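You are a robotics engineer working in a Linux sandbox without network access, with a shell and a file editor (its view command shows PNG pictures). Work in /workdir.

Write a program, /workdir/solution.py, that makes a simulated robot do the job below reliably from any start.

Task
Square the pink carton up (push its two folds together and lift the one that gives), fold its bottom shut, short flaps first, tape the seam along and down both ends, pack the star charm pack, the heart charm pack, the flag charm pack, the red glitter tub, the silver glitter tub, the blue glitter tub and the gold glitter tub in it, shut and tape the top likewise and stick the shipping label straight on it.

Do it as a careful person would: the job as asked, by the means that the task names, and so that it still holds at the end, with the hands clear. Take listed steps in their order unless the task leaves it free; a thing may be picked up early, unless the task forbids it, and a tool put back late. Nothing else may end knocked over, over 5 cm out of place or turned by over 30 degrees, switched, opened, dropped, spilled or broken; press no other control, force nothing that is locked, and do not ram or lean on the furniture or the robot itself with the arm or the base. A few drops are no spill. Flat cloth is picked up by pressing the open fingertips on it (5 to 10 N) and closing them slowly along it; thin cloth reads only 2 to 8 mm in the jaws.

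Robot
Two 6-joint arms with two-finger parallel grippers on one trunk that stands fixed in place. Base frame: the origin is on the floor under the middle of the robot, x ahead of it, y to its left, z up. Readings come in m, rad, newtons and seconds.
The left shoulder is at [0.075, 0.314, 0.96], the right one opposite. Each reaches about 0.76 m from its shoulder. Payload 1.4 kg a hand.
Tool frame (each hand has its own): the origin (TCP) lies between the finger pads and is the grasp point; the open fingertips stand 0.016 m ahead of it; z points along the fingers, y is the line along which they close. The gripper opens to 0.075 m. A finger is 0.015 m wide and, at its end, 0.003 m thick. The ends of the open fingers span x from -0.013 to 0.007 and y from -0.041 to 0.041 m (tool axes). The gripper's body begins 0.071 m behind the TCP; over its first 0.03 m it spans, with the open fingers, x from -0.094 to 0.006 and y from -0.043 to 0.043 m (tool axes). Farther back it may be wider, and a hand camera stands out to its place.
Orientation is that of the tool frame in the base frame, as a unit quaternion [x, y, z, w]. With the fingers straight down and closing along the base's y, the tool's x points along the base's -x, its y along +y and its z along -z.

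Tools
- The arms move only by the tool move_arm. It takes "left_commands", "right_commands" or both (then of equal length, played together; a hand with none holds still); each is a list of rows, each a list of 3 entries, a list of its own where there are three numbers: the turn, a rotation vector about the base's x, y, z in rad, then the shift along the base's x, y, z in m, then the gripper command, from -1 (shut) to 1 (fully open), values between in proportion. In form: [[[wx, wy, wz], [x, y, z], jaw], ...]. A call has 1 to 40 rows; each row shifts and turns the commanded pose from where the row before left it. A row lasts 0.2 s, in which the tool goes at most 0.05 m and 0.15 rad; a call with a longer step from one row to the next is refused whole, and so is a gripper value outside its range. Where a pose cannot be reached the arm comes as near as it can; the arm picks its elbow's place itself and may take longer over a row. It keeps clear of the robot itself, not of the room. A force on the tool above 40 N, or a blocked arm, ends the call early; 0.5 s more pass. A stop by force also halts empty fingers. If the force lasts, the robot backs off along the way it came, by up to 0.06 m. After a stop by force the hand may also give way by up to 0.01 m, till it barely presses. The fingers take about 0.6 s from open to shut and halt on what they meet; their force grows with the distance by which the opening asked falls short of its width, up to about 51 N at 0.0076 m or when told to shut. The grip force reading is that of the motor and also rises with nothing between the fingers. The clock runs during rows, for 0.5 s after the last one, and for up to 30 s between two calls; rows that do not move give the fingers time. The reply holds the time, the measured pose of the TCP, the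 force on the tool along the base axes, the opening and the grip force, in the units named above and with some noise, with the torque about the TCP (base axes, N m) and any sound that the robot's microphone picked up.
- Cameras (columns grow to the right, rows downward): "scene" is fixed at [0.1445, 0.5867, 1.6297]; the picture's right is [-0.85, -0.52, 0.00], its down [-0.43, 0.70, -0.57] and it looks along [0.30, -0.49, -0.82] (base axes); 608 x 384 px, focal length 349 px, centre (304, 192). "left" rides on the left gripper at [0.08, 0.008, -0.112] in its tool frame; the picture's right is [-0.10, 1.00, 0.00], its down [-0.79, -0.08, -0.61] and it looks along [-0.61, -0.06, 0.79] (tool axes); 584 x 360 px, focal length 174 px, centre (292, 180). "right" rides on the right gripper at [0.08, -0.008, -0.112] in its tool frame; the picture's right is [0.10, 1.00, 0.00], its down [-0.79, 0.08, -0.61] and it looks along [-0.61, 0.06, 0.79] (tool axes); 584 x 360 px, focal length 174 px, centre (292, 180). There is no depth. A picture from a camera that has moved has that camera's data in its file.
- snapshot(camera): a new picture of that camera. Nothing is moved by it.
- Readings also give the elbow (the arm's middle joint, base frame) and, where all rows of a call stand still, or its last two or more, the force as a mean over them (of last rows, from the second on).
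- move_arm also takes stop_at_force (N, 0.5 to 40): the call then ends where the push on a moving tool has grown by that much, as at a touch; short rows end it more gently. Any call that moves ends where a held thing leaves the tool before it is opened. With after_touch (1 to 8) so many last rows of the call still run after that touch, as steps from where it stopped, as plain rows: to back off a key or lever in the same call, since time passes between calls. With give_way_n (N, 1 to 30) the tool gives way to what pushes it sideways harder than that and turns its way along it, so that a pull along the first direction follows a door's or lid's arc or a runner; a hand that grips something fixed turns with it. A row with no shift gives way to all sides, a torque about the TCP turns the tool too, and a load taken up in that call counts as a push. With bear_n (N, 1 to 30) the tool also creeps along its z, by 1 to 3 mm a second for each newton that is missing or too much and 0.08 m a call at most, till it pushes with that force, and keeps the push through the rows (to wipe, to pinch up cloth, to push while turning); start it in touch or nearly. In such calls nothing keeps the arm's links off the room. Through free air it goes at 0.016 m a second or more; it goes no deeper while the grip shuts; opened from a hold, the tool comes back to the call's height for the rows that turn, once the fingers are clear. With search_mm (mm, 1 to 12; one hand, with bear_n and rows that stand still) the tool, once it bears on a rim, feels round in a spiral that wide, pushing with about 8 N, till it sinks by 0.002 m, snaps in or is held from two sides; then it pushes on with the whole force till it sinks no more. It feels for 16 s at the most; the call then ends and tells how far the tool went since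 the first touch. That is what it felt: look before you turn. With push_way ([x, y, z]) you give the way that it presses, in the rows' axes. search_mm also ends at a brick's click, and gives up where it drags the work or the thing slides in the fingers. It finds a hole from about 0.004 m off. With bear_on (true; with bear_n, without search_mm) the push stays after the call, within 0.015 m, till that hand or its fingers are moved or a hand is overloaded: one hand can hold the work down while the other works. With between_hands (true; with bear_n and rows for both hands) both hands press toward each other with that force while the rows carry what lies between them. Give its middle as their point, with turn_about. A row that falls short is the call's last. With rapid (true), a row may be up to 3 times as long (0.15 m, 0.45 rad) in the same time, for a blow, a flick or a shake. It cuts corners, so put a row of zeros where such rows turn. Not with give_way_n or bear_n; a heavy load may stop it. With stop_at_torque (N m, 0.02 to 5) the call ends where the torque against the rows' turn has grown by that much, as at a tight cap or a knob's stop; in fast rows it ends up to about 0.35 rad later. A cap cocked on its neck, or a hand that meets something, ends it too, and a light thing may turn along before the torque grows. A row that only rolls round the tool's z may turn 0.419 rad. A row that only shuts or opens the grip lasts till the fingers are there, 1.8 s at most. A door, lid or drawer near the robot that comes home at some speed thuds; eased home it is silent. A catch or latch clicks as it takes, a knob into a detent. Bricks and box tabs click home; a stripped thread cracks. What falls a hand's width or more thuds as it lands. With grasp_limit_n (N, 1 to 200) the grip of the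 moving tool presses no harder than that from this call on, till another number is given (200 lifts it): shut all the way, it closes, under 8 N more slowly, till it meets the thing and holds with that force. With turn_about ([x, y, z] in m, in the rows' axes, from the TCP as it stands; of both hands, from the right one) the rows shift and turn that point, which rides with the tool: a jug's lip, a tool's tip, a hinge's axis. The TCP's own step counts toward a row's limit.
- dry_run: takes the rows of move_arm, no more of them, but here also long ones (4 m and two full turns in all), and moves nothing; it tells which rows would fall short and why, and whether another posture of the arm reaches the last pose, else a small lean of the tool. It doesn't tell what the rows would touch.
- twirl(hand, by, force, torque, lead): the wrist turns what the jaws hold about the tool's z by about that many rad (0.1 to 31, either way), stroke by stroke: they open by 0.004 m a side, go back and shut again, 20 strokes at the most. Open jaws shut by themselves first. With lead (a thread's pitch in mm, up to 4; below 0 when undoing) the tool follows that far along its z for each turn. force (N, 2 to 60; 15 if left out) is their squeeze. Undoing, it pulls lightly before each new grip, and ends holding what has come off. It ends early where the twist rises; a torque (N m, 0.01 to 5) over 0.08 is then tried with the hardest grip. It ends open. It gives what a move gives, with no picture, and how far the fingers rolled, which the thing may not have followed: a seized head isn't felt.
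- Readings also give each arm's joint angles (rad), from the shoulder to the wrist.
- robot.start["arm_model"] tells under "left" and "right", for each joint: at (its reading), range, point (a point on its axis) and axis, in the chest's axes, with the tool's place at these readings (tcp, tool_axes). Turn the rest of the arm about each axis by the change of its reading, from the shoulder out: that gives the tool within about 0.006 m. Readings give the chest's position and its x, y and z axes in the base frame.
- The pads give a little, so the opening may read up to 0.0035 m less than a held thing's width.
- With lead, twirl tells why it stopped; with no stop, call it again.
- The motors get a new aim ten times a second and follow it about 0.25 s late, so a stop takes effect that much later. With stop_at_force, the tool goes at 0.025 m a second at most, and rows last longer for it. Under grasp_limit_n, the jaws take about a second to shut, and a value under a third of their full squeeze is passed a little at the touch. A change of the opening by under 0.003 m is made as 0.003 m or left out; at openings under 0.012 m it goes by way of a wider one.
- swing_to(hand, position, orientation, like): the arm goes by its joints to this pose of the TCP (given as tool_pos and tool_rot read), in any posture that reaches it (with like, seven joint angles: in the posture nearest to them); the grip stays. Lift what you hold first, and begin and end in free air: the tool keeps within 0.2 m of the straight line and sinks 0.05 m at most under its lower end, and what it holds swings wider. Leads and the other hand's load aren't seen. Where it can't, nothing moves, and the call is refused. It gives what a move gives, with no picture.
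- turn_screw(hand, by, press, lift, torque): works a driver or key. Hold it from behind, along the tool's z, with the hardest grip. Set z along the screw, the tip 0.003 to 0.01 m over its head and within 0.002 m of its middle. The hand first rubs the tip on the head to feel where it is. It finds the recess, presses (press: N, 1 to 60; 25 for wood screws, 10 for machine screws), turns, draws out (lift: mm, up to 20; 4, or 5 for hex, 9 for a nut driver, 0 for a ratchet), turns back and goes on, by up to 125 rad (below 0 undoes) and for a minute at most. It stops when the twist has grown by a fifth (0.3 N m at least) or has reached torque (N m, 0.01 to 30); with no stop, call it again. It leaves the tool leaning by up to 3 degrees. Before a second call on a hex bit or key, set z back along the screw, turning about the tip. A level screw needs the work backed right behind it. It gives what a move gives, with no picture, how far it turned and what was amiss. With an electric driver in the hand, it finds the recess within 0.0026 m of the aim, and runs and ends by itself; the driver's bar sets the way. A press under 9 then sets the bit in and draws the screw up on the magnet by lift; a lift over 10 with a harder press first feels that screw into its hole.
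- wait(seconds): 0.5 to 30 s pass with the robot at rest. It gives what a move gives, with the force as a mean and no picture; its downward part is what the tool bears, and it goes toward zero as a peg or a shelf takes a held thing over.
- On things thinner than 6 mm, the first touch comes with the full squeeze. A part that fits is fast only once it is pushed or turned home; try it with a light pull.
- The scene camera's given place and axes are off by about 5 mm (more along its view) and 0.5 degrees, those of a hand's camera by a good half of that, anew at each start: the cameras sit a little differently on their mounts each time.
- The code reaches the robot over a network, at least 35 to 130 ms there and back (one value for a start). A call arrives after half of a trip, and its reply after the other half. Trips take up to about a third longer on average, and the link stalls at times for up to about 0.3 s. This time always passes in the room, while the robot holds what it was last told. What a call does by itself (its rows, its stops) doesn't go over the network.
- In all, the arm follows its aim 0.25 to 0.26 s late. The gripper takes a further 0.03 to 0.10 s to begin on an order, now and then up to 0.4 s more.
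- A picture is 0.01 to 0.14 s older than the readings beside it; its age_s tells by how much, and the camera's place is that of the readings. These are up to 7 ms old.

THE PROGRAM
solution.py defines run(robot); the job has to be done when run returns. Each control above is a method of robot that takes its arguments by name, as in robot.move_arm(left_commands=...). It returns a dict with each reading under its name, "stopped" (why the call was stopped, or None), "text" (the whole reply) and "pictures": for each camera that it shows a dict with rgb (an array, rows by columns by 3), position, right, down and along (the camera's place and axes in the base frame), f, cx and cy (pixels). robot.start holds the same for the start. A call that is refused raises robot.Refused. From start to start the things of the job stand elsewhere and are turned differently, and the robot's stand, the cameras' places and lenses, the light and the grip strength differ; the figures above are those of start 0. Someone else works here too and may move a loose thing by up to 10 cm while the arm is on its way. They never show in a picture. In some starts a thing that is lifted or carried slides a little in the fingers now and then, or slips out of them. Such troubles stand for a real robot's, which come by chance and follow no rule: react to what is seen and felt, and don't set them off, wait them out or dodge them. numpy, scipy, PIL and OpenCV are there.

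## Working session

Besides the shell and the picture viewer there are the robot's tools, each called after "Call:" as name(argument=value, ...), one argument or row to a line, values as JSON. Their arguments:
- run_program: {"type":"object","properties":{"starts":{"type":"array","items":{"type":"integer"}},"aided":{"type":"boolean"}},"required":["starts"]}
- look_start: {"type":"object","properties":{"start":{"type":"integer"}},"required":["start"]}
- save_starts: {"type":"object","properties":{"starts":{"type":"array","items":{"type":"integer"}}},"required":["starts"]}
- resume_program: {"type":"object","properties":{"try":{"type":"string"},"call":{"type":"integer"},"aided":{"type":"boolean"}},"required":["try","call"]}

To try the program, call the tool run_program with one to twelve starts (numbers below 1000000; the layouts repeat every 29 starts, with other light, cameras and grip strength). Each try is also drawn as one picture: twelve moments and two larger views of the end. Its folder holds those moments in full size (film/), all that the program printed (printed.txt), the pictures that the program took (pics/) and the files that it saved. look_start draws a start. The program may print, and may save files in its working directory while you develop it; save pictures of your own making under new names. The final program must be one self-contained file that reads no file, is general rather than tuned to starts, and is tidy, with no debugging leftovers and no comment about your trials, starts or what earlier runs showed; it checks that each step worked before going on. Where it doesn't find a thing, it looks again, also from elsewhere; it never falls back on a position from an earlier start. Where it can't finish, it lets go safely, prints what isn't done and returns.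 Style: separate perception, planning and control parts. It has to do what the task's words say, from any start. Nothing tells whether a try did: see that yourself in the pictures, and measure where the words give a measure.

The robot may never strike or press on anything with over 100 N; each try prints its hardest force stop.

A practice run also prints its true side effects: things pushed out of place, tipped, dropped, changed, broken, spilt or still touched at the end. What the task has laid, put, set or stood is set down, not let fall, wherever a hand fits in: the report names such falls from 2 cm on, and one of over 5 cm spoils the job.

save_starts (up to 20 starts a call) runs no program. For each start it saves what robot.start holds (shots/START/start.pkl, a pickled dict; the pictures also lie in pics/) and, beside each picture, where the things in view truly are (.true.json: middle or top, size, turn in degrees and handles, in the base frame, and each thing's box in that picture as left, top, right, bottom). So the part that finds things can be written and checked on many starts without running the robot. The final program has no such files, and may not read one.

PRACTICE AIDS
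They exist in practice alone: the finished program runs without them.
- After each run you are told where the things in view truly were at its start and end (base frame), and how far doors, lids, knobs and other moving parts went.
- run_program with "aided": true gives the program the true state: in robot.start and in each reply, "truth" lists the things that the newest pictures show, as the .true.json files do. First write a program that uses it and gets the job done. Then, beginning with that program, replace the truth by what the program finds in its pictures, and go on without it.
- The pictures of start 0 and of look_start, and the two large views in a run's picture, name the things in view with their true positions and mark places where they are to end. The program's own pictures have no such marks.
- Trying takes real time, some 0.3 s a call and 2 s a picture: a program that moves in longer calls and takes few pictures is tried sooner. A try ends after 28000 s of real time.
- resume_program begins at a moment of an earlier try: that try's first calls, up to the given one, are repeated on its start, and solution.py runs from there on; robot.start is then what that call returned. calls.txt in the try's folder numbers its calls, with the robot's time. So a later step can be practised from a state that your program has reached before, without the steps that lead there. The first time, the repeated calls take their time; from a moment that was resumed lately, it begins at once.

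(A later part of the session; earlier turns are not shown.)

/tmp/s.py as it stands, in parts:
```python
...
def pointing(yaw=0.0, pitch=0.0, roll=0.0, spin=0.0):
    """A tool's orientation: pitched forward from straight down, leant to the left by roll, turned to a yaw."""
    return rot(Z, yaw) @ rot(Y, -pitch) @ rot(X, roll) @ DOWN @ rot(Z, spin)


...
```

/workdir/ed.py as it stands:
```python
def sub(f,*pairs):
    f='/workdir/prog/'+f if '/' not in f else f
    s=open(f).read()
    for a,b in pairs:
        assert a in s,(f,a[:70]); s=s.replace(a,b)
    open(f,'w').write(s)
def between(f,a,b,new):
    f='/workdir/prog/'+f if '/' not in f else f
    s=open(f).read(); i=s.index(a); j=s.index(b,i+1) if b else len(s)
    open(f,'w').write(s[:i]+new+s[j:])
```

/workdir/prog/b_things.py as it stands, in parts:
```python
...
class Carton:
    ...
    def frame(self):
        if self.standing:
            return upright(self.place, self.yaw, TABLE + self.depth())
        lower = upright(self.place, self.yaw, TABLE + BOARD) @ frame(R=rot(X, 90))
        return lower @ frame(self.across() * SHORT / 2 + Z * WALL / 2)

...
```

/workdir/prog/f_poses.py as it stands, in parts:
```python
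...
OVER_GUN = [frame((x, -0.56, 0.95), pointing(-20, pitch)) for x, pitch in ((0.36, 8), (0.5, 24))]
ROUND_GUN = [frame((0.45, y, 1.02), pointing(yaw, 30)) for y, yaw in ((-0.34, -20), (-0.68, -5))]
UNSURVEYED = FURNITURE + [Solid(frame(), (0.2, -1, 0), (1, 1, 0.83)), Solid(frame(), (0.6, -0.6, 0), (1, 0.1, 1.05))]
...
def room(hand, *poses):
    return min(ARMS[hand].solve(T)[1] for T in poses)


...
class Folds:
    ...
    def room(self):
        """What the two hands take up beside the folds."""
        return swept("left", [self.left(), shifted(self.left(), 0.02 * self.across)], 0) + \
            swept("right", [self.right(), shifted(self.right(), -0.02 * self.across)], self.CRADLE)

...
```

```bash
cd /workdir; sed -n 290,440p prog/f_poses.py; cat > t64.py <<'E'
import sys,pickle; sys.path.insert(0,'/workdir/prog')
from z_job import *
for T in ROUND_GUN+OVER_GUN: print(T[:3,3], room('right',T))
for x in (0.38,0.42,0.45):
  for z in (0.95,0.98,1.0,1.02):
    for y,yaw in ((-0.34,-20),(-0.62,-5),(-0.68,-5),(-0.68,-20)):
        print(x,z,y,yaw,[round(room('right',frame((x,y,z),pointing(yaw,p))),2) for p in (15,22,30,38)])
E
python3 t64.py
```

```text
        return value if value < 0.1 else min(value, max(reached(G), 0.25))

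    reached = link(scene.gun, scene)
    return gun_place(scene, keep_out, handy if taping else reached, range(-10, 60, 5))


def stopover(goal, scene):
    """Where the gun is to be laid next on its way to a pose: there, if one grip will do."""
    if best_way(goal, scene)[1] > BRUSHING:
        return goal
    first, second = link(scene.gun, scene), link(goal, scene)
    return gun_place(scene, [], lambda G: min(first(G), second(G)), ALL_ROUND)


def swinging(scene):
    """The arc on which the right hand's shut fingertips best swing the gun's handle round toward the robot, and its merit."""
    def behind(point):
        def pose(pitch):
            return fingertip((*point[:2], TABLE + 0.011), pointing(bearing(point - ARMS["right"].base), pitch))

        return pose(least_pitch("right", lambda pitch: hover(pose(pitch)), 26, 0.15))

    G, solids, options = scene.gun, scene.solids("table", "gun"), []
    hub, nearer = apply(G, Gun.HUB), -np.sign(wrap(bearing(G[:, 0]) + 30))
    for (sense, worth), along, angle in itertools.product(((nearer, 1), (-nearer, 0.3)), (-0.12, -0.09), (64, 48, 32)):
        turned = [frame(hub, rot(Z, sense * part)) @ frame(-hub) @ G for part in range(-16, angle + 1, 16)]
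        arc = [behind(apply(H, (along, Gun.GRIP[1], 0))) for H in turned]
        value = min(merit("right", arc + [hover(arc[0])], solids, 0), *(clearance(Gun.spheres(H)[3:], solids) / 0.012 + 0.4 for H in turned[2:]))
        options.append((arc, min(value, value * worth * angle / 64)))
    return max(options, key=lambda option: option[1])


class Tipping:
    """How a fallen gun is got nearer to lying right: it is taken by the handle, rolled about that, and let tip over.

    `grip` is the tool in the gun's frame, `rest` the pose in which the gun is to end, or None if there is no room for that.
    """

    OPENING = 0.068

    def __init__(self, scene):
        roll = Gun.attitude(scene.gun)
        *turn, self.after = Gun.TIPPING[roll]
        tipped, resting = Gun.lying(*turn), Gun.lying(self.after)
        pivot = Gun.HULL[apply(tipped, Gun.HULL)[:, 2].argmin()]
        self.lean = inv(resting) @ shifted(tipped, (apply(resting, pivot) - apply(tipped, pivot)) * [1, 1, 0])
        self.solids, self.rest = scene.solids("table", "gun"), None
        near = scene.solids("table", "gun") + Gun.solids(scene.gun)[:2] + [Solid(scene.gun, (-0.035, -0.035, -0.029), (0, 0.022, -0.026))]
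        options = []
        for (along, worth), way in itertools.product(((-0.06, 1), (-0.075, 0.85), (-0.09, 0.7)), WAYS + ((180, -45), (0, -20))):
            T = scene.gun @ self.over(roll, along, way)
            value = merit("right", [T, hover(T)], near, self.OPENING)
            options.append((min(value, value * worth), along, way))
        for value, *self.hold in sorted(options, reverse=True)[:8]:
            if self.rest is None and value > BRUSHING:
                self.grip, self.freed = self.over(roll, *self.hold), self.over(self.after, *self.hold)
                self.rest = gun_place(scene, [], self.comfort, ALL_ROUND, self.after)

    @staticmethod
    def over(roll, along, way):
        return frame((along, Gun.GRIP[1], 0), rot(X, -roll)) @ frame(0.002 * Z, pointing(*way))

    def release(self, rest):
        """The hand as it lets go, as it has rolled back round the handle, and clear above that."""
        return [rest @ self.lean @ self.grip, shifted(rest @ self.freed, 0.015 * Z), hover(rest @ self.freed)]

    def comfort(self, rest):
        poses = self.release(rest)
        value = merit("right", poses + [shifted(poses[0], 0.04 * Z), blend(*poses[:2], 0.5)], self.solids + [TABLE_TOP], self.OPENING)
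        return value if value < 0.1 else min(value, clearance(Gun.spheres(rest @ self.lean), self.solids) / 0.02)


# ---------------------------------------------------------------------------------------------------------------------
# Planning: the hands on the carton
# ---------------------------------------------------------------------------------------------------------------------


def fingertip(p, R, at=(0.0, 0.0)):
    """The pose that brings a point of the fingertips' end to p."""
    return frame(p, R) @ frame(-TIP - vec(*at, 0))


def touching(p, normal, R):
    """The pose in which the shut fingertips touch a surface at p."""
    return fingertip(p - min((TIP_CORNERS - TIP) @ R.T @ normal) * normal, R)


class Folds:
    """Poses at the two folds of the lying carton, by y and z across it; the right fingers cradle theirs as it rises."""

    LEFT, RIGHT, CRADLE, ARM = LONG / 2 + 0.002, -LONG / 2 - SHORT - 0.002, 0.05, SHORT + 0.002

    def __init__(self, carton):
        self.frame = upright(carton.place, carton.yaw + 90)
        self.across, self.hinge = self.frame[:3, 1], vec(-LONG / 2, 0.003)
        self.x, self.pitch, self.ease = np.interp(carton.place[0], [0.35, 0.5], [0.03, -0.02]), 20.0, 0.0
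        while self.pitch < 40 and room("left", shifted(self.left(), HOVER)) < 0.25:
            self.pitch += 2
        while self.ease < 1.2 and room("right", shifted(self.right(), HOVER), self.lifting(60)[0]) < 0.12:
            self.ease += 0.1

    def left(self):
        """The left fingertip on the table beside its fold."""
        return self.frame @ fingertip((self.x, self.LEFT + 0.01, 0), pointing(15, self.pitch, -38), (0.007, -0.003))

    def right(self, y=RIGHT - 0.012, z=0.005, angle=0.0):
        """The corner of the right hand's lower finger at a point: to begin with, as high as the notch in the fold."""
        risen = ramp(angle, 25, 75)
        R = pointing((12 - 8 * self.ease) * (1 - risen), 25 + 2 * self.ease - 10 * risen * (1 - self.ease), self.roll(angle))
        return self.frame @ fingertip((self.x, y, z), R, (-0.008, -self.CRADLE / 2))

    def roll(self, angle):
        return np.interp(angle, [20, 60, 90, 145], vec(35, 45, 45, 20) - self.ease * vec(9, 7, 0, 0))

    def room(self):
        """What the two hands take up beside the folds."""
        return swept("left", [self.left(), shifted(self.left(), 0.02 * self.across)], 0) + \
            swept("right", [self.right(), shifted(self.right(), -0.02 * self.across)], self.CRADLE)

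    def feel(self, T):
        """Takes the place of the hinge from the pose in which the right finger touches its fold."""
        fold = apply(inv(self.frame) @ T, TIP + [-0.008, -self.CRADLE / 2, 0])[1:]
        self.hinge = fold + self.ARM * vec(cos(2), -sin(2))

    def lifting(self, angle, out=0.0):
        """The right hand's pose and push when its wall stands at an angle to the table."""
        fold = self.hinge + self.ARM * vec(-cos(angle), sin(angle))
        risen, roll = ramp(angle, 25, 75), self.roll(angle)
        depth = risen * self.CRADLE / 2 / np.tan(np.radians(max(angle, 90) / 2)) - out
        p = fold + depth * vec(sin(roll), -cos(roll)) - ramp(angle, 60, 90) * self.CRADLE / 2 * vec(cos(roll), sin(roll))
        way = unit(vec(0, *(self.hinge + [LONG, 0] - fold)) if angle <= 100 else vec(0, 0.3, -1))
        return self.right(*p, angle), self.frame[:3, :3] @ way * np.interp(angle, [12, 30, 60, 100, 110], [20, 10, 4, 4, 6])


FLAP_GRIP = frame((-0.055, 0, 0), axes(X, y=-Z))


def upper_flap_grip(carton):
    """Poses in which the right hand takes the near flap of the lying carton's upper wall and bends it up."""
    edge = apply(carton.flap("left"), (0, 0, FLAP))
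    R = rot(Z, carton.yaw + 90) @ rot(Y, 50) @ FLAP_GRIP[:3, :3]
    around = frame(edge + 0.018 * R[:, 2] - 0.02 * R[:, 1], R)
    return backed(around, 0.06), around, frame(edge + 0.02 * R[:, 2] + rot(Z, carton.yaw + 90) @ vec(0.012, 0, 0.05), R)


def standing_grip(carton, flare, inward, rise):
    """The hand on that same flap, now the standing carton's right one."""
    hinge = carton.frame() @ frame((0, inward - SHORT / 2 - BOARD / 2, 0.003 + rise))
    return hinge @ frame(R=rot(Z, -90) @ rot(Y, 90 + flare)) @ FLAP_GRIP


[ 0.45 -0.34  1.02] 0.592468791271675
[ 0.45 -0.68  1.02] -0.34713684471910644
[ 0.36 -0.56  0.95] 0.30948882892532326
[ 0.5  -0.56  0.95] 0.45914774355193577
0.38 0.95 -0.34 -20 [np.float64(0.57), np.float64(0.72), np.float64(0.88), np.float64(0.83)]
0.38 0.95 -0.62 -5 [np.float64(0.29), np.float64(0.46), np.float64(0.64), np.float64(0.83)]
0.38 0.95 -0.68 -5 [np.float64(-0.12), np.float64(0.26), np.float64(0.48), np.float64(0.68)]
0.38 0.95 -0.68 -20 [np.float64(-0.01), np.float64(0.37), np.float64(0.63), np.float64(0.86)]
0.38 0.98 -0.34 -20 [np.float64(0.46), np.float64(0.6), np.float64(0.76), np.float64(0.93)]
0.38 0.98 -0.62 -5 [np.float64(0.14), np.float64(0.33), np.float64(0.52), np.float64(0.71)]
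0.38 0.98 -0.68 -5 [np.float64(-0.23), np.float64(0.04), np.float64(0.34), np.float64(0.56)]
0.38 0.98 -0.68 -20 [np.float64(-0.21), np.float64(0.2), np.float64(0.5), np.float64(0.74)]
0.38 1.0 -0.34 -20 [np.float64(0.38), np.float64(0.52), np.float64(0.68), np.float64(0.85)]
0.38 1.0 -0.62 -5 [np.float64(0.02), np.float64(0.24), np.float64(0.44), np.float64(0.63)]
0.38 1.0 -0.68 -5 [np.float64(-0.31), np.float64(-0.16), np.float64(0.23), np.float64(0.47)]
0.38 1.0 -0.68 -20 [np.float64(-0.29), np.float64(-0.11), np.float64(0.4), np.float64(0.66)]
0.38 1.02 -0.34 -20 [np.float64(0.29), np.float64(0.44), np.float64(0.6), np.float64(0.77)]
0.38 1.02 -0.62 -5 [np.float64(-0.1), np.float64(0.13), np.float64(0.35), np.float64(0.55)]
0.38 1.02 -0.68 -5 [np.float64(-0.4), np.float64(-0.25), np.float64(0.07), np.float64(0.37)]
0.38 1.02 -0.68 -20 [np.float64(-0.38), np.float64(-0.19), np.float64(0.29), np.float64(0.57)]
0.42 0.95 -0.34 -20 [np.float64(0.54), np.float64(0.7), np.float64(0.88), np.float64(0.97)]
0.42 0.95 -0.62 -5 [np.float64(0.16), np.float64(0.39), np.float64(0.61), np.float64(0.82)]
0.42 0.95 -0.68 -5 [np.float64(-0.3), np.float64(-0.14), np.float64(0.41), np.float64(0.66)]
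0.42 0.95 -0.68 -20 [np.float64(-0.28), np.float64(0.09), np.float64(0.56), np.float64(0.83)]
0.42 0.98 -0.34 -20 [np.float64(0.42), np.float64(0.58), np.float64(0.76), np.float64(0.95)]
0.42 0.98 -0.62 -5 [np.float64(-0.12), np.float64(0.24), np.float64(0.49), np.float64(0.7)]
0.42 0.98 -0.68 -5 [np.float64(-0.42), np.float64(-0.25), np.float64(0.19), np.float64(0.52)]
0.42 0.98 -0.68 -20 [np.float64(-0.39), np.float64(-0.19), np.float64(0.41), np.float64(0.71)]
0.42 1.0 -0.34 -20 [np.float64(0.34), np.float64(0.5), np.float64(0.69), np.float64(0.87)]
0.42 1.0 -0.62 -5 [np.float64(-0.2), np.float64(0.12), np.float64(0.39), np.float64(0.62)]
0.42 1.0 -0.68 -5 [np.float64(-0.5), np.float64(-0.33), np.float64(-0.14), np.float64(0.42)]
0.42 1.0 -0.68 -20 [np.float64(-0.48), np.float64(-0.27), np.float64(0.24), np.float64(0.62)]
0.42 1.02 -0.34 -20 [np.float64(0.26), np.float64(0.42), np.float64(0.61), np.float64(0.79)]
0.42 1.02 -0.62 -5 [np.float64(-0.29), np.float64(-0.12), np.float64(0.29), np.float64(0.53)]
0.42 1.02 -0.68 -5 [np.float64(-0.59), np.float64(-0.42), np.float64(-0.22), np.float64(0.28)]
0.42 1.02 -0.68 -20 [np.float64(-0.56), np.float64(-0.36), np.float64(-0.13), np.float64(0.52)]
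0.45 0.95 -0.34 -20 [np.float64(0.5), np.float64(0.67), np.float64(0.87), np.float64(1.07)]
0.45 0.95 -0.62 -5 [np.float64(-0.16), np.float64(0.3), np.float64(0.56), np.float64(0.8)]
0.45 0.95 -0.68 -5 [np.float64(-0.46), np.float64(-0.28), np.float64(0.13), np.float64(0.58)]
0.45 0.95 -0.68 -20 [np.float64(-0.44), np.float64(-0.22), np.float64(0.38), np.float64(0.75)]
0.45 0.98 -0.34 -20 [np.float64(0.38), np.float64(0.56), np.float64(0.75), np.float64(0.95)]
0.45 0.98 -0.62 -5 [np.float64(-0.27), np.float64(0.04), np.float64(0.43), np.float64(0.68)]
0.45 0.98 -0.68 -5 [np.float64(-0.57), np.float64(-0.39), np.float64(-0.18), np.float64(0.39)]
0.45 0.98 -0.68 -20 [np.float64(-0.55), np.float64(-0.33), np.float64(0.01), np.float64(0.61)]
0.45 1.0 -0.34 -20 [np.float64(0.3), np.float64(0.47), np.float64(0.67), np.float64(0.87)]
0.45 1.0 -0.62 -5 [np.float64(-0.35), np.float64(-0.17), np.float64(0.32), np.float64(0.59)]
0.45 1.0 -0.68 -5 [np.float64(-0.65), np.float64(-0.47), np.float64(-0.26), np.float64(0.2)]
0.45 1.0 -0.68 -20 [np.float64(-0.63), np.float64(-0.42), np.float64(-0.17), np.float64(0.48)]
0.45 1.02 -0.34 -20 [np.float64(0.21), np.float64(0.39), np.float64(0.59), np.float64(0.79)]
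0.45 1.02 -0.62 -5 [np.float64(-0.44), np.float64(-0.26), np.float64(0.18), np.float64(0.5)]
0.45 1.02 -0.68 -5 [np.float64(-0.74), np.float64(-0.56), np.float64(-0.35), np.float64(-0.14)]
0.45 1.02 -0.68 -20 [np.float64(-0.72), np.float64(-0.5), np.float64(-0.26), np.float64(0.31)]
```

```bash
cd /workdir; cat prog/i_carry.py
```

```text
from h_eyes import *

# ---------------------------------------------------------------------------------------------------------------------
# Control: taking things up and setting them down
# ---------------------------------------------------------------------------------------------------------------------


class Worker:
    """What all the skills share: the arms, the cameras and what is known of the table."""

    def __init__(self, rig, eyes):
        self.rig, self.eyes = rig, eyes

    @property
    def scene(self):
        return self.eyes.scene

    def go(self, goals, jaw=None):
        self.rig.travel(goals, self.scene.solids(), jaw)
        self.rig.correct(*goals)

    def descend(self, hand, T):
        """Lowers a hand to a pose, or till it is felt to bear on something; returns how far above the pose it has stayed."""
        rig = self.rig
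        rig.track({hand: blend(T, hover(T), 0.35)}, speed=0.15)
        free = rig.support(hand)
        rig.move({hand: shifted(T, 0.005 * Z)}, speed=0.06)
        if rig.support(hand) > free + 12:
            return rig.pose(hand)[2, 3] - T[2, 3]
        rig.correct(hand)
        rig.move({hand: T}, speed=0.04)
        return 0.0

    def grip(self, hand, jaw, low, high, what):
        self.rig.move({hand: jaw}, hold=3)
        expect(low < self.rig.opening(hand) < high, f"the {hand} hand missed {what}")

    def let_go(self, hand, jaw, away):
        self.rig.hands[hand].carry()
        self.rig.relax(hand)
        self.rig.move({hand: jaw}, hold=2)
        self.rig.move({hand: away}, speed=0.15)

    def back_off(self, keep):
        """Draws both hands back from their work; fingers that grip something open first, but for those that are to keep it."""
        rig = self.rig
        rig.slacken()
        for hand in HANDS:
            if hand not in keep and rig.grips(hand):
                rig.move({hand: jaw_for(rig.opening(hand) + 0.02)}, hold=2)
        top = TABLE + 0.1 if self.scene is None else self.scene.carton.solid().corners()[:, 2].max() + 0.04
        rig.move({hand: retreat(hand, rig.aim(hand), top) for hand in HANDS}, speed=0.08)


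class Porter(Worker):
    """Carries the goods about. `burden` is the hand, the thing as it stood and the grasp, while one is held."""

    burden = None

    def take(self, hand, kind, choose):
        """Lifts a thing in the grasp that choose(thing) gives; returns the thing as it stood, and the grasp.

        One that isn't made out in the hand's shadow is taken where a second look from farther off confirms it.
        """
        confirmed = None
        for _ in range(4):
            thing = self.scene.goods[kind]
            T, value = choose(thing)
            expect(value > BRUSHING, f"the {kind.name} can't be reached")
            self.go({hand: hover(T)}, jaw_for(opening_for(thing)))
            seen = self.eyes.thing(hand, thing) or confirmed
            if seen is None:
                self.eyes.goods([kind])
                expect(kind in self.scene.goods, f"the {kind.name} is no longer on the table")
                confirmed = self.scene.goods[kind] if np.linalg.norm(self.scene.goods[kind].place - thing.place) < 0.012 else None
                continue
            self.scene.goods[kind] = seen
            if np.linalg.norm(seen.place - thing.place) < 0.015 and abs(seen.yaw - thing.yaw) < 12:
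                break
        else:
            raise Trouble(f"the {kind.name} is not where it was seen")
        T = upright(seen.place, seen.yaw) @ inv(upright(thing.place, thing.yaw)) @ T
        if self.descend(hand, T) > 0.006:
            self.scene.clutter += fingertips(T, opening_for(seen))
            raise Trouble(f"something is in the way of the fingers at the {kind.name}")
        del self.scene.goods[kind]
        for width in seen.widths():
            self.rig.move({hand: jaw_for(width - 0.0055)}, hold=3)
            if self.rig.grips(hand):
                break
        expect(self.rig.grips(hand) and self.rig.opening(hand) < width + 0.006, f"the {hand} hand missed the {kind.name}")
        self.rig.hands[hand].carry([(0, 0, 0.002, 1.3 * kind.half)], 0.3)
        self.burden = hand, seen, T
        self.rig.move({hand: blend(T, hover(T), 0.7)}, speed=0.15)
        return seen, T

    def unload(self):
        """Makes sure that the thing is still in the fingers as these are about to let it go."""
        hand, thing, _ = self.burden
        expect(self.rig.grips(hand), f"the {thing.kind.name} has slipped out")
        self.rig.hands[hand].carry()
        self.burden = None

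    def set_down(self, hand, thing, T):
        self.go({hand: blend(T, hover(T), 0.7)})
        expect(self.descend(hand, T) < 0.011, f"something is in the way of the {thing.kind.name}")
        self.unload()
        self.scene.goods[thing.kind] = thing
        self.let_go(hand, jaw_for(opening_for(thing)), hover(T))
        seen = self.eyes.thing(hand, thing)
        if seen is None:
            self.eyes.goods([thing.kind])
        else:
            self.scene.goods[thing.kind] = seen

    def take_stock(self):
        """The hands that still hold a thing. One that has slipped out over the open carton has dropped into it."""
        if self.burden and not self.rig.grips(self.burden[0]):
            (hand, thing, _), carton = self.burden, self.scene.carton
            self.rig.hands[hand].carry()
            self.burden = None
            if carton.floored and (abs(apply(inv(carton.frame()), self.rig.pose(hand)[:3, 3])[:2]) < vec(LONG, SHORT) / 2).all():
                self.scene.packed += (thing.kind,)
        return [self.burden[0]] if self.burden else []

    def reach_for(self, kind, keep_out, nested):
        """The hand that can take a thing, once any other goods that hinder it are out of the way; else None."""
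        scene, thing = self.scene, self.scene.goods[kind]
        for without in ([kind], GOODS)[:2 - nested]:
            options = {hand: best_grasp(hand, thing, scene.solids("table", *without)) for hand in HANDS}
            hand = "left" if options["left"][1] > 0.35 else max(HANDS, key=lambda name: options[name][1])
            if options[hand][1] > (BRUSHING if without is GOODS else 0):
                break
        else:
            return None
        if without is GOODS:
            needed = swept(hand, [options[hand][0]], opening_for(thing))
            for other in list(scene.goods.values()):
                if other.kind != kind and clearance(footprint(other), needed) < 0:
                    self.shift(other.kind, other.place, keep_out + needed, nested=True)
        return hand if best_grasp(hand, thing, scene.solids("table", kind))[1] > BRUSHING else None

    def shift(self, kind, wanted, keep_out, fits=lambda thing: 1.0, nested=False):
        """Sets a thing down on the table as near as can be to the place wanted; tells whether any place fitted."""
        scene, hand = self.scene, self.reach_for(kind, keep_out, nested)
        thing, solids = scene.goods[kind], scene.solids("table", kind)
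        places = free_places(thing, scene, wanted, keep_out)
        if hand is None or best_release(hand, thing, best_grasp(hand, thing, solids)[0], places, solids, fits)[0] is None:
            return False
        self.go({OTHER[hand]: REST[OTHER[hand]]})
        thing, T = self.take(hand, kind, lambda thing: best_grasp(hand, thing, scene.solids("table", kind)))
        there, release = best_release(hand, thing, T, places, solids, fits)
        self.set_down(hand, *((thing, T) if there is None else (there, release)))
        return True

    def put_by(self, kind, keep_out):
        """Sets a thing down behind the handover, where it is easily got at later."""
        return self.shift(kind, self.scene.handover() + [0.13, 0.05], keep_out, partial(access, scene=self.scene))

    def clear(self, keep_out, *but):
        """Moves the goods out of the given solids, the leftmost first, as far as that can be done."""
        for _ in range(2 * len(GOODS)):
            inside = [thing for thing in self.scene.goods.values() if thing.kind not in but and clearance(footprint(thing), keep_out) < 0]
            if not any(self.put_by(thing.kind, keep_out) for thing in sorted(inside, key=lambda thing: -thing.place[1])):
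                break

    def hand_over(self, kind, keep_out, fits):
        """Clears the handover and sets a thing down there, in two goes if one grasp won't do."""
        spot = self.scene.handover()
        self.clear(keep_out + [Solid(upright(spot, 0), (-0.1, -0.08, 0), (0.065, 0.07, 0.1))], kind)
        if not self.shift(kind, spot, keep_out, fits) and self.shift(kind, spot, keep_out):
            self.shift(kind, spot, keep_out, fits)

    def make_room(self, keep_out):
        """Moves the goods out of the way, and also those that the standing carton would cut off."""
        scene = self.scene
        for kind, thing in list(scene.goods.items()):
            if all(best_grasp(hand, thing, STAND + scene.clutter)[1] < BRUSHING for hand in HANDS):
                scene.decoys += (scene.goods.pop(kind),)
        if scene.missing():
            self.eyes.goods(scene.missing())
        self.clear(keep_out)
        for kind in GOODS:
            thing = scene.goods[kind]
            if (access(thing, scene) < 0.26 or clearance(footprint(thing), keep_out) < 0) and not self.put_by(kind, keep_out):
                self.hand_over(kind, keep_out, partial(access, scene=scene))
        expect(min(clearance(footprint(thing), keep_out) for thing in scene.goods.values()) > -0.015, "the goods stay in the way")


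class Gunner(Worker):
    """Handles the tape gun with the right hand.

    `held` is the tool's pose in the gun's frame; `berth` is where the gun is kept between its uses.
    """

    held = berth = None

    @staticmethod
    def lies_at(G, place, distance, angle):
        return np.less(gap(G, place), (distance, np.radians(angle))).all()

    def take(self, grip):
        scene = self.scene
        width = Gun.WIDTH if abs(grip[1, 1]) > 0.5 else Gun.THICKNESS
        for _ in range(4):
            before = scene.gun
            self.go({"right": hover(before @ grip)}, jaw_for(width + 0.037))
            self.eyes.gun(before)
            if self.lies_at(scene.gun, before, 0.015, 15):
                break
        else:
            raise Trouble("the tape gun is not where it was seen")
        seen = scene.gun
        if gap(self.rig.aim("right"), hover(seen @ grip))[0] > 0.03:
            self.go({"right": hover(seen @ grip)}, jaw_for(width + 0.037))
        expect(self.descend("right", seen @ grip) < 0.009, "something is in the way of the fingers at the tape gun")
        self.grip("right", SHUT, width - 0.006, width + 0.005, "the tape gun")
        self.hold(grip @ frame((inv(seen @ grip) @ self.rig.pose("right"))[:3, 3] * [1, 0, 1]))
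        scene.gun, scene.home = None, seen if self.berth is None else scene.home
        if self.berth is None or not self.lies_at(seen, self.berth, 0.03, 20):
            self.berth = seen
        self.rig.move({"right": shifted(seen @ grip, 0.04 * Z)}, speed=0.1)

    def hold(self, held, share=1.0):
        self.held = held
        self.rig.hands["right"].carry(Gun.spheres(inv(held)), share * Gun.WEIGHT, *apply(inv(held), [Gun.BALANCE, Gun.ROLLER]))

    def take_for_taping(self, keep_out):
        """Takes the gun up the other way round, after turning it on the table if it doesn't lie handily for that."""
        if gun_merit(self.scene.gun, TAPING, self.scene) < 0.3:
            berth = gun_berth(self.scene, keep_out, taping=True)
            expect(berth is not None, "there is no room to turn the tape gun")
            self.carry_to(berth)
        self.take(gun_grip(TAPING))

    def holds(self):
        return self.rig.opening("right") > Gun.WIDTH - 0.006

    def take_stock(self):
        """The hands that still hold the gun."""
        if self.held is not None and not self.holds():
            self.rig.hands["right"].carry()
            self.held = None
        return [] if self.held is None else ["right"]

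    def gauge(self):
        """Sees with the hand's own camera just how the gun sits in the fingers."""
        expect(self.holds(), "the tape gun has slipped out")
        view = self.eyes.view("right")
        T = view.pose @ inv(self.rig.hands["right"].bias.mount)
        G = gun_in_hand(view, T @ inv(self.held))
        expect(G is not None, "the tape gun has turned in the fingers")
        self.hold(inv(G) @ T)

    def lower(self, G):
        """Lets the table take over the gun's weight; returns the hand's pose."""
        T = G @ self.held
        self.go({"right": first_in_reach("right", shifted(T, 0.04 * Z), shifted(backed(T, 0.02), 0.015 * Z))})
        self.rig.track({"right": shifted(T, 0.012 * Z)}, speed=0.08)
        self.hold(self.held, 0.4)
        self.rig.move({"right": T}, speed=0.03, hold=1)
        self.hold(self.held, 0.0)
        self.rig.relax("right")
        self.rig.move({"right": T})
        self.held, self.scene.gun, self.berth = None, G, G
        return T

    def put(self, G):
        T = self.lower(G)
        self.let_go("right", jaw_for(0.06), first_in_reach("right", hover(T), shifted(backed(T, 0.045), 0.02 * Z), backed(T, 0.05)))
        self.eyes.gun(G)

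    def carry_to(self, goal):
        """Lays the gun in a pose, changing the grip on the way if need be."""
        for _ in range(6):
            if best_way(self.scene.gun, self.scene)[1] < BRUSHING:
                self.swing()
                continue
            G = stopover(goal, self.scene)
            expect(G is not None, "there is no room to turn the tape gun")
            self.take(gun_grip(best_way(G, self.scene)[0]))
            self.put(G)
            if G is goal:
                return
        raise Trouble("the tape gun can't be brought to its place")

    def put_back(self):
        for _ in range(3):
            if self.lies_at(self.scene.gun, self.scene.home, 0.02, 12):
                return
            self.carry_to(self.scene.home)
        raise Trouble("the tape gun is not back in its place")

    def lay_aside(self, keep_out):
        """Lays the gun out of the way; if it can be done, so that it is ready for taping."""
        berth = gun_berth(self.scene, keep_out, taping=True)
        berth = gun_berth(self.scene, keep_out, taping=False) if berth is None else berth
        expect(berth is not None, "there is no room for the tape gun")
        self.carry_to(berth)

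    def make_room(self, keep_out, slack=0.0):
        if clearance(Gun.spheres(self.scene.gun), keep_out) < -slack:
            self.lay_aside(keep_out)

    def swing(self):
        """Draws the handle of a gun that can't be taken as it lies round toward the robot."""
        arc, value = swinging(self.scene)
        expect(value > BRUSHING, "the tape gun can't be got at")
        self.go({"right": hover(arc[0])}, SHUT)
        self.descend("right", arc[0])
        for T in arc[1:]:
            self.rig.track({"right": T}, speed=0.08)
        self.let_go("right", SHUT, [blend(*arc[-2:], 0.6), hover(blend(*arc[-2:], 0.6))])
        self.scene.gun = self.eyes.lost_gun()

    def tip(self, plan):
        self.take(plan.grip)
        self.lower(plan.rest @ plan.lean)
        self.let_go("right", jaw_for(Tipping.OPENING), plan.release(plan.rest)[1:])
        self.scene.gun = self.eyes.lost_gun()

    def retrieve(self, keep_out):
        """If the gun has fallen, finds it, gets it to lie right and lays it out of the way."""
        scene = self.scene
        if scene.gun is not None and Gun.attitude(scene.gun) == 0:
            return
        scene.gun = self.eyes.lost_gun()
        for _ in range(8):
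            if Gun.attitude(scene.gun) == 0:
                return self.lay_aside(keep_out)
            plan = Tipping(scene)
            if plan.rest is None:
                self.swing()
            else:
                self.tip(plan)
        raise Trouble("the tape gun doesn't come to lie right")
```

```bash
cd /workdir; python3 - <<'E'
from ed import *
sub('prog/f_poses.py',("ROUND_GUN = [frame((0.45, y, 1.02), pointing(yaw, 30)) for y, yaw in ((-0.34, -20), (-0.68, -5))]","ROUND_GUN = [frame((x, y, 0.99), pointing(yaw, 32)) for x, y, yaw in ((0.45, -0.34, -20), (0.4, -0.66, -15))]"))
E
python3 t64.py | head -4; for s in 14 24; do echo == $s; grep -v -E "carton \[|pack \[|tub \[" runs/062_start$s/printed.txt | cut -c1-250 | head -36; done
```

```text
[ 0.45 -0.34  0.99] 0.7623006778804702
[ 0.4  -0.66  0.99] 0.5058238505018833
[ 0.36 -0.56  0.95] 0.30948882892532326
[ 0.5  -0.56  0.95] 0.45914774355193577
== 14
   lost gun [0, 0, 0, 0, 0, 0, 0, 0, 0, 0, 0, 0, 0, 0, 0, 0, 0, 0, 0, 0] (536,-701,769) y3 roll 0 true [0.538, -0.698, 0.769] y4.0 t0
   shipping label [0, 0, 0] (690,23) s0.98 None

== 1 find the things: t=83.3 call 45

== 2 aside: t=84.4 call 46
   gun [21] (544,-699,769) y5 d(8,2,0) err(6,-1,0) 0.6
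   gun [22] (421,-732,769) y9 d(6,1,0) err(9,0,0) -1.0
   gun [23] False False

## TROUBLE call 65 t=113 drop 1: the right hand can't reach where it has to go ['take_for_taping:234', 'take:208', 'gun:161', 'lost_gun:167', 'tour:21']
Trying again: the right hand can't reach where it has to go.
   gun [32] False False

## TROUBLE call 79 t=136 drop 1: the right hand can't reach where it has to go ['take_for_taping:234', 'take:208', 'gun:161', 'lost_gun:167', 'tour:21']
Trying again: the right hand can't reach where it has to go.
   gun [41] False False

## TROUBLE call 93 t=161 drop 1: the right hand can't reach where it has to go ['take_for_taping:234', 'take:208', 'gun:161', 'lost_gun:167', 'tour:21']
Trying again: the right hand can't reach where it has to go.
   gun [50] False False

## TROUBLE call 107 t=186 drop 1: the right hand can't reach where it has to go ['take_for_taping:234', 'take:208', 'gun:161', 'lost_gun:167', 'tour:21']
TROUBLE drop 1 : the right hand can't reach where it has to go @ ['persist:87', '<lambda>:20', 'drop:8', 'take_for_taping:234']
C(548,-272,742) y-103 t0 bw=178
                                                                                                                                                                                                                                                          
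== 24
   lost gun [0, 0, 0, 0, 0, 0, 0, 0, 0, 0, 0, 0, 0, 0, 0, 0, 0, 0, 0, 0] (666,-644,769) y-4 roll 0 true [0.668, -0.645, 0.769] y-3.0 t0
   shipping label [0, 0, 0] (715,22) s0.96 None

== 1 find the things: t=85.0 call 45

== 2 aside: t=86.1 call 46
   gun [21] (671,-644,769) y-3 d(5,0,0) err(3,1,0) 0.2
   gun [22] (481,-707,769) y15 d(4,1,0) err(6,3,0) -0.0
   gun [23] (473,-712,769) y14 d(-8,-3,0) err(-2,-2,0) -0.7
DROP 2999 -130 (588,-510,862) 118

## TROUBLE call 67 t=115 drop 1: the right hand can't reach where it has to go ['go:19', 'travel:215', 'expect:18']
Trying again: the right hand can't reach where it has to go.
   gun [24] (483,-708,769) y21 d(6,0,0) err(-1,-1,0) 0.1

## TROUBLE call 97 t=156 drop 1: the right hand can't reach where it has to go ['take_for_taping:233', 'carry_to:277', 'swing:314', 'lost_gun:167', 'tour:21']
Trying again: the right hand can't reach where it has to go.

## TROUBLE call 120 t=187 drop 1: the right hand can't reach where it has to go ['take_for_taping:233', 'carry_to:277', 'swing:314', 'lost_gun:167', 'tour:21']
Trying again: the right hand can't reach where it has to go.

## TROUBLE call 143 t=217 drop 1: the right hand can't reach where it has to go ['take_for_taping:233', 'carry_to:277', 'swing:314', 'lost_gun:167', 'tour:21']
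TROUBLE drop 1 : the right hand can't reach where it has to go @ ['persist:87', '<lambda>:20', 'drop:8', 'take_for_taping:233']
C(503,-235,742) y-92 t0 bw=178
                                                                                                                                                                                                                                                          
```

```bash
cd /workdir; grep -n "def gun_near" -A32 prog/d_finders.py; grep -n "def find_gun" -B45 -A40 prog/d_finders.py | head -150; cat dev.py
```

```text
212:def gun_near(views, guess):
213-    """The pose of the gun if views show it about where it is thought to lie, else None."""
214-    G = fit_gun(views, fit_gun(views, guess))
215-    seen, coloured = gun_areas(views, G)
216-    return G if (coloured > seen * (0.4, 0.78)).all() and seen.min() > 1.5e-4 else None
217-
218-
219-def gun_in_hand(view, guess):
220-    """The pose of the gun in the fingers, between which it may have slid and turned, from its roll's core; or None."""
221-    def pose(x):
222-        return guess @ frame(Gun.GRIP) @ twist(x) @ frame(-Gun.GRIP)
223-
224-    fit = fit_outline(lambda x: ({"deep blue": [apply(pose(x), Gun.CORE)]}, [view.pose]), np.zeros(6),
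225-                      spread(0.008, 0.002, 0.003, 1e-3, 0.04, 1e-3), [view], (40, 30, 20, 14, 9, 6, 4, 3))
226-    return pose(fit.values) if fit.agreement > 0.5 else None
227-
228-
229-def colour_share(views, colour, points):
230-    """For each of the points, the share of the views that show a colour there, among those that see it."""
231-    pixels = [view.project(points) for view in views]
232-    seen = np.array([sample(view.clear, at) > 0.99 for view, at in zip(views, pixels)])
233-    return (seen * [sample(view.layer(colour)[0], at) for view, at in zip(views, pixels)]).sum(0) / (seen.sum(0) + 0.3)
234-
235-
236-def find_gun(views, rolls):
237-    """The pose of the gun, anywhere on the right hand's side of the table and at any of the given rolls; or None."""
238-    middle = vec(-0.095, Gun.GRIP[1], 0)
239-    handle = middle + np.outer(np.linspace(-0.05, 0.04, 7), X)
240-    rim = [Gun.HUB + 0.045 * vec(cos(angle), sin(angle), 0) for angle in range(30, 151, 20)]
241-    spots = grid((0.2, -0.9), (0.78, -0.05), TABLE + 0.026, 0.008).reshape(-1, 3)
242-    spots, found = spots[np.argsort(-colour_share(views, "blue", spots))[:250]], []
243-    for roll in rolls:
244-        turned = [upright((0, 0), yaw) @ Gun.lying(roll) for yaw in range(0, 360, 6)]
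191-def fit_gun(views, guess):
192-    """The pose of the gun on the table, from the outlines of its roll and handle."""
193-    def pose(x):
194-        return frame(guess[:3, 3] + x[:3], matrix(x[3:]) @ guess[:3, :3])
195-
196-    slack = 1e-4 if Gun.attitude(guess) == 0 else 0.02
197-    prior, poses = spread(0.012, 0.012, 1e-4, slack, slack, 0.12), [view.pose for view in views]
198-    return pose(fit_outline(lambda x: (Gun.parts(pose(x)), poses), np.zeros(6), prior, past_plate(views, guess), (14, 9, 6, 4, 3)).values)
199-
200-
201-def gun_areas(views, G):
202-    """For the roll and the handle of a gun in a pose, the area that is in sight and the area that has the gun's colours."""
203-    areas = np.full((2, 2), 1e-9)
204-    for view in past_plate(views, G):
205-        local, coloured = inv(view.pose) @ G, np.maximum(view.layer("orange")[0], view.layer("blue")[0])
206-        for sums, part in zip(areas.T, (Gun.ROLL, Gun.HANDLE)):
207-            mask = view.silhouette([apply(local, part)]) * view.clear
208-            sums += vec(mask.sum(), (mask * coloured).sum()) * (local[2, 3] / view.f) ** 2
209-    return areas
210-
211-
212-def gun_near(views, guess):
213-    """The pose of the gun if views show it about where it is thought to lie, else None."""
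214-    G = fit_gun(views, fit_gun(views, guess))
215-    seen, coloured = gun_areas(views, G)
216-    return G if (coloured > seen * (0.4, 0.78)).all() and seen.min() > 1.5e-4 else None
217-
218-
219-def gun_in_hand(view, guess):
220-    """The pose of the gun in the fingers, between which it may have slid and turned, from its roll's core; or None."""
221-    def pose(x):
222-        return guess @ frame(Gun.GRIP) @ twist(x) @ frame(-Gun.GRIP)
223-
224-    fit = fit_outline(lambda x: ({"deep blue": [apply(pose(x), Gun.CORE)]}, [view.pose]), np.zeros(6),
225-                      spread(0.008, 0.002, 0.003, 1e-3, 0.04, 1e-3), [view], (40, 30, 20, 14, 9, 6, 4, 3))
226-    return pose(fit.values) if fit.agreement > 0.5 else None
227-
228-
229-def colour_share(views, colour, points):
230-    """For each of the points, the share of the views that show a colour there, among those that see it."""
231-    pixels = [view.project(points) for view in views]
232-    seen = np.array([sample(view.clear, at) > 0.99 for view, at in zip(views, pixels)])
233-    return (seen * [sample(view.layer(colour)[0], at) for view, at in zip(views, pixels)]).sum(0) / (seen.sum(0) + 0.3)
234-
235-
236:def find_gun(views, rolls):
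237-    """The pose of the gun, anywhere on the right hand's side of the table and at any of the given rolls; or None."""
238-    middle = vec(-0.095, Gun.GRIP[1], 0)
239-    handle = middle + np.outer(np.linspace(-0.05, 0.04, 7), X)
240-    rim = [Gun.HUB + 0.045 * vec(cos(angle), sin(angle), 0) for angle in range(30, 151, 20)]
241-    spots = grid((0.2, -0.9), (0.78, -0.05), TABLE + 0.026, 0.008).reshape(-1, 3)
242-    spots, found = spots[np.argsort(-colour_share(views, "blue", spots))[:250]], []
243-    for roll in rolls:
244-        turned = [upright((0, 0), yaw) @ Gun.lying(roll) for yaw in range(0, 360, 6)]
245-        poses = np.array([shifted(G, (spot - apply(G, middle)) * [1, 1, 0]) for G in turned for spot in spots])
246-        blue, orange = (colour_share(views, colour, points @ poses[:, :3, :3].swapaxes(1, 2) + poses[:, None, :3, 3]).mean(1)
247-                        for colour, points in (("blue", handle), ("orange", rim)))
248-        score = blue * (0.4 + orange)
249-        for _ in range(4):
250-            best = poses[score.argmax()]
251-            found.append(fit_gun(views, fit_gun(views, best)))
252-            score[np.linalg.norm((poses - best)[:, :3] @ vec(0.06, 0, 0, 1), axis=1) < 0.03] = 0
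253-    areas = [gun_areas(views, G).sum(1) for G in found]
254-    G, (seen, coloured) = max(zip(found, areas), key=lambda option: option[1] @ (-0.5, 1))
255-    return G if coloured > max(0.5 * seen, 0.003) else None
256-
257-
258-TABLE_AREA = (0.17, -0.95), (0.9, 0.6)
259-
260-
261-def table_edges(views):
262-    """The x of the table's front edge and the y of its left one."""
263-    plan = Plan(views, *TABLE_AREA, TABLE, 0.004)
264-    wood = plan.layer("wood")[:, 70:-70].mean(1)
265-    front = plan.points[np.flatnonzero(wood[:80] > 0.5 * wood.max()).max(), 0, 0] + plan.step
266-    strip = np.log(plan.rgb[abs(plan.points[:, 0, 0] - front - 0.18) < 0.15] + 0.03)
267-    step = np.linalg.norm(np.median(strip[:, 2:] - strip[:, :-2], 0), axis=1)
268-    return front, plan.points[0, 1 + (step * (plan.points[0, 1:-1, 1] > 0.25)).argmax(), 1]
269-
270-
271-def find_clutter(views, front, side, known):
272-    """Boxes round what stands on the table besides the known solids."""
273-    plan = Plan(views, *TABLE_AREA, TABLE, 0.004)
274-    cover = np.minimum(plan.layer("not table"), Plan(views, *TABLE_AREA, TABLE + 0.05, plan.step).layer("not table"))
275-    taken = (cv2.blur(cover, (3, 3)) > 0.4) & (abs(plan.points[..., 0] - front - 0.225) < 0.205) & (plan.points[..., 1] < side)
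276-    for solid in known:
"""development harness: logging, checkpoints, resume"""
import sys,os,glob,pickle,time,traceback,json
sys.path.insert(0,'/workdir/prog')
from z_job import *
import z_job,h_eyes,d_finders
np.set_printoptions(precision=3,suppress=True,linewidth=220)
I=lambda v,k=1:'('+','.join(str(int(round(x*k))) for x in v)+')'
def startno(): return int(os.getcwd().split('start')[-1].split('_')[0])
class Proxy:
    def __init__(s,robot): s.r=robot; s.start=robot.start; s.Refused=robot.Refused; s.n=0; s.truth={}; s.fresh={}; s.note(robot.start); s.after=None
    def note(s,reply):
        for t in reply.get('truth') or []: s.truth[t['name']]=t; s.fresh[t['name']]=t
    def __getattr__(s,name):
        def call(**k):
            s.n+=1; reply=getattr(s.r,name)(**k)
            if name=='snapshot': s.note(reply)
            else:
                s.fresh={}
                ex={k:v for k,v in reply.items() if v and ('reach' in k or not k.startswith(('left','right','chest','time','text','truth','pictures','stops so far')))}
                if ex: print('      !',str(ex)[:170])
            return reply
        return call
def told(T):
    o=[]
    for k,t in T.items():
        if k=='pink carton': o.append(f"C{I(t['centre'],1e3)} y{t['yaw']:.0f} t{t['tilt']}")
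        elif k=='shipping label' and not(t['tilt']==0 and t['centre'][2]==0.815): o.append(f"L{I(t['centre'],1e3)} y{t['yaw']:.0f} t{t['tilt']}")
        elif 'carton' in k and abs(t.get('now',0))>2.5: o.append(''.join(w[0] for w in k.split()[2:])+f"={t['now']:.0f}")
    return ' '.join(sorted(o))
def carton_error(c,T):
    f=T.get('pink carton')
    if not f: return ''
    ws=[w.mean(0) for w in c.parts()[:2]]; e=min((w-f['centre'] for w in ws),key=np.linalg.norm)
    return f"err{I(e,1e3)} {wrap(c.yaw-f['yaw'],180):.1f}"
def show(c): return f"{I(c.place,1e3)} y{c.yaw:.0f} l{c.lean:.0f} f{I(c.flaps)}"
class Dev:
    def __init__(s,robot,verbose=(),peek=(),limit=1e9):
        s.limit=limit
        s.robot=Proxy(robot); s.verbose,s.peek=verbose,peek; s.step=''; s.done=[]; s.k=0; s.saved=[]
        state=None
        if robot.start['time']>0.5:
            for f in sorted(glob.glob(f'/workdir/runs/*_start{startno()}*/ck_*.pkl')):
                t=float(f.split('_')[-1][:-4])
                if abs(t-robot.start['time'])<0.4:
                    c=pickle.load(open(f,'rb'))
                    if all(gap(c['read'][h],read_pose(robot.start,h))[0]<0.002 for h in HANDS): state=c
            if not state: raise SystemExit('no checkpoint')
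            s.robot.start=dict(robot.start,pictures=state['pictures']); s.robot.n=state['n']; s.done=state['done']; s.robot.truth=state['truth']
        s.pictures={h:{k:v for k,v in p.items() if k!='rgb'} for h,p in s.robot.start['pictures'].items()}
        s.job=job=Job(s.robot)
        if state:
            job.rig.hands=state['hands']
            for h in HANDS: ARMS[h].base=job.rig.hands[h].arm.base; job.rig.hands[h].arm=ARMS[h]
            pass; job.eyes.optics=state['optics']; job.eyes.scene=state['scene']
            for name,d in state['own'].items(): (job if name=='job' else getattr(job,name)).__dict__.update(d)
        s.hook()
    def log(s,tag):
        rig=s.job.rig; t=f"[{rig.now['time']:.0f}] {tag}"
        for h in s.moved:
            t+=f" {h[0]}{I(rig.pose(h)[:3,3],1e3)} e{I(rig.lag(h),1e3)} F{I(rig.now[h+'_contact_force'])} w{rig.opening(h)*1e3:.0f}"
        g=s.robot.fresh.get('blue tape gun'); H=s.job.gunner.held
        if g and H is not None:
            G=rig.pose('right')@inv(H); t+=f" G{I(G[:3,3]-g['centre'],1e3)} R{I(apply(inv(s.job.eyes.scene.carton.frame())@G,Gun.ROLLER),1e3)}"
            import gt; Gt=gt.true_gun(g,G)[0]; t+=f" dG{I(gt.delta(G,Gt)[1])} Rt{I(apply(inv(s.job.eyes.scene.carton.frame())@Gt,Gun.ROLLER),1e3)}"
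        print(t,'|',told(s.robot.fresh),flush=True)
    def hook(s):
        rig,eyes=s.job.rig,s.job.eyes; move,view=rig.move,eyes.view
        def init(e,why):
            Exception.__init__(e,why); print(f'\n## TROUBLE call {s.robot.n} t={rig.now["time"]:.0f} {s.step}:',why[:120],[f'{f.name}:{f.lineno}' for f in traceback.extract_stack() if '/prog/' in f.filename][1:6],flush=True)
        Trouble.__init__=init
        def match(names): return any(n in s.step for n in names)
        def moved(legs,**k):
            fr=sys._getframe(1); name=fr.f_code.co_name
            if name=='track': fr=fr.f_back
            while fr.f_code.co_name in ('<lambda>','go_on','press','glide','roll'): fr=fr.f_back
            tag=f'{fr.f_code.co_name}:{fr.f_lineno}'; s.moved=list(legs)
            try: move(legs,**k)
            finally:
                if name!='travel' and match(s.peek):
                    for c in ('scene','left','right')[:3 if 'label on' in s.step else 1]: s.robot.snapshot(camera=c)
                if name!='travel' and match(s.verbose): s.log(tag)
        rig.move=moved
        def viewed(camera,*a):
            v=view(camera,*a); s.k+=1
            if s.step!='find the things' or os.path.exists('/workdir/KEEP_SURVEY'):
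                w=copy.copy(v); w.rgb=np.uint8(v.rgb.clip(0,255)); w.clear=np.uint8(v.clear); w.truth=dict(s.robot.fresh); w.step=s.step; w.index=s.k; v.index=s.k
                pickle.dump(w,open(f'v{s.k:03d}.pkl','wb'))
            return v
        eyes.view=viewed
        ids=lambda V:[getattr(v,'index',0) for v in V]
        def fc(views,guess,*a):
            c,fit=d_finders.fit_carton(views,guess,*a); pickle.dump((guess,a,c),open(f'fit{ids(views)[0]:03d}.pkl','wb'))
            print(f"   carton {ids(views)} {show(c)} a{fit.agreement:.2f} n{fit.count} {carton_error(c,s.robot.fresh)} | {told(s.robot.fresh)}"); return c,fit
        def ft(views,kind,*a,**k):
            th,sc=d_finders.find_thing(views,kind,*a,**k); t=s.robot.fresh.get(kind.name)
            print(f"   {kind.name} {ids(views)[:3]} {I(th.place,1e3)} s{sc:.2f}",t and f"err{I(th.place-t['centre'][:2],1e3)} {wrap(th.yaw-t['yaw'],90) if kind.symmetry else 0:.0f} z{t['centre'][2]} t{t.get('tilt')}"); return th,sc
        def fl(views,rolls):
            G=d_finders.find_gun(views,rolls); t=s.robot.truth.get('blue tape gun')
            print(f"   lost gun {ids(views)}",G is not None and f"{I(G[:3,3],1e3)} y{bearing(G[:,0]):.0f} roll {Gun.attitude(G)}",t and f"true {t['centre']} y{t['yaw']} t{t['tilt']}"); return G
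        def fg(view,guess):
            G=d_finders.gun_near(view,guess); t=s.robot.fresh.get('blue tape gun')
            print(f"   gun {ids(view)}",G is not None and f"{I(G[:3,3],1e3)} y{bearing(G[:,0]):.0f} d{I((inv(guess)@G)[:3,3],1e3)}",t and G is not None and f"err{I(G[:3,3]-t['centre'],1e3)} {wrap(bearing(G[:,0])-t['yaw']):.1f}"); return G
        def fh(view,guess):
            import gt
            G=d_finders.gun_in_hand(view,guess); t=s.robot.fresh.get('blue tape gun')
            print(f"   in hand {ids([view])}",G is not None and f"d{I((inv(guess)@G)[:3,3],1e3)}{I(np.degrees(rotvec((inv(guess)@G)[:3,:3])))}",t and G is not None and f"roller err{I(G[:3,:3].T@(apply(G,Gun.ROLLER)-apply(gt.true_gun(t,G)[0],Gun.ROLLER)),1e3)}"); return G
        def fa(views,c,side,e):
            a=d_finders.flap_angle(views,c,side,e); print(f'     {side}={a:.0f}',end=''); return a
        def tc(views,c):
            r=d_finders.tape_cover(views,c); print('   tape cover',ids(views),np.round(r,2)); return r[:2]
        sys.modules['l_tape'].tape_cover=tc
        for m in list(sys.modules.values()):
            if getattr(m,'__file__',None) and '/prog/' in m.__file__ and os.path.basename(m.__file__)>='h':
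                m.fit_carton,m.find_thing,m.gun_near,m.gun_in_hand,m.flap_angle,m.find_gun=fc,ft,fg,fh,fa,fl
    def checkpoint(s):
        job=s.job; job.rig.now=s.robot.wait(seconds=0.5); t=job.rig.now['time']
        plain=lambda o:{k:v for k,v in o.__dict__.items() if not isinstance(v,(Rig,Eyes,Worker)) and not callable(v) and k!='troubles'}
        own={k:plain(v) for k,v in job.__dict__.items() if isinstance(v,Worker)}; own['job']=plain(job)
        pickle.dump(dict(n=s.robot.n,done=s.done,hands=job.rig.hands,optics=job.eyes.optics,scene=job.eyes.scene,own=own,pictures=s.pictures,truth=s.robot.truth,
                         read={h:read_pose(job.rig.now,h) for h in HANDS}),open(f'ck_{len(s.done):02d}_{t:.2f}.pkl','wb'))
        print(f'\n== {len(s.done)} {s.step}: t={t:.1f} call {s.robot.n}',flush=True)
    def run(s,last=None,steps=None):
        try:
            for words,step in steps or s.job.steps():
                if words in s.done: continue
                s.step=words
                if s.job.rig.now['time']>s.limit: print('## OUT OF TIME'); break
                s.job.persist(step) if hasattr(s.job,'persist') else step()
                s.done.append(words); s.checkpoint()
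                if last and last in words: break
        except Trouble as e: print('TROUBLE',s.step,':',e,'@',[f'{f.name}:{f.lineno}' for f in traceback.extract_tb(e.__traceback__)][1:5]); s.robot.snapshot(camera='scene'); print(told(s.robot.fresh))
        except Exception: traceback.print_exc(file=sys.stdout)
        if not last and not steps:
            s.step='withdraw'
            try: s.job.withdraw(len(s.done)<len(s.job.steps()))
            except Exception: traceback.print_exc(file=sys.stdout)
        print(' '*2600+'.')
```

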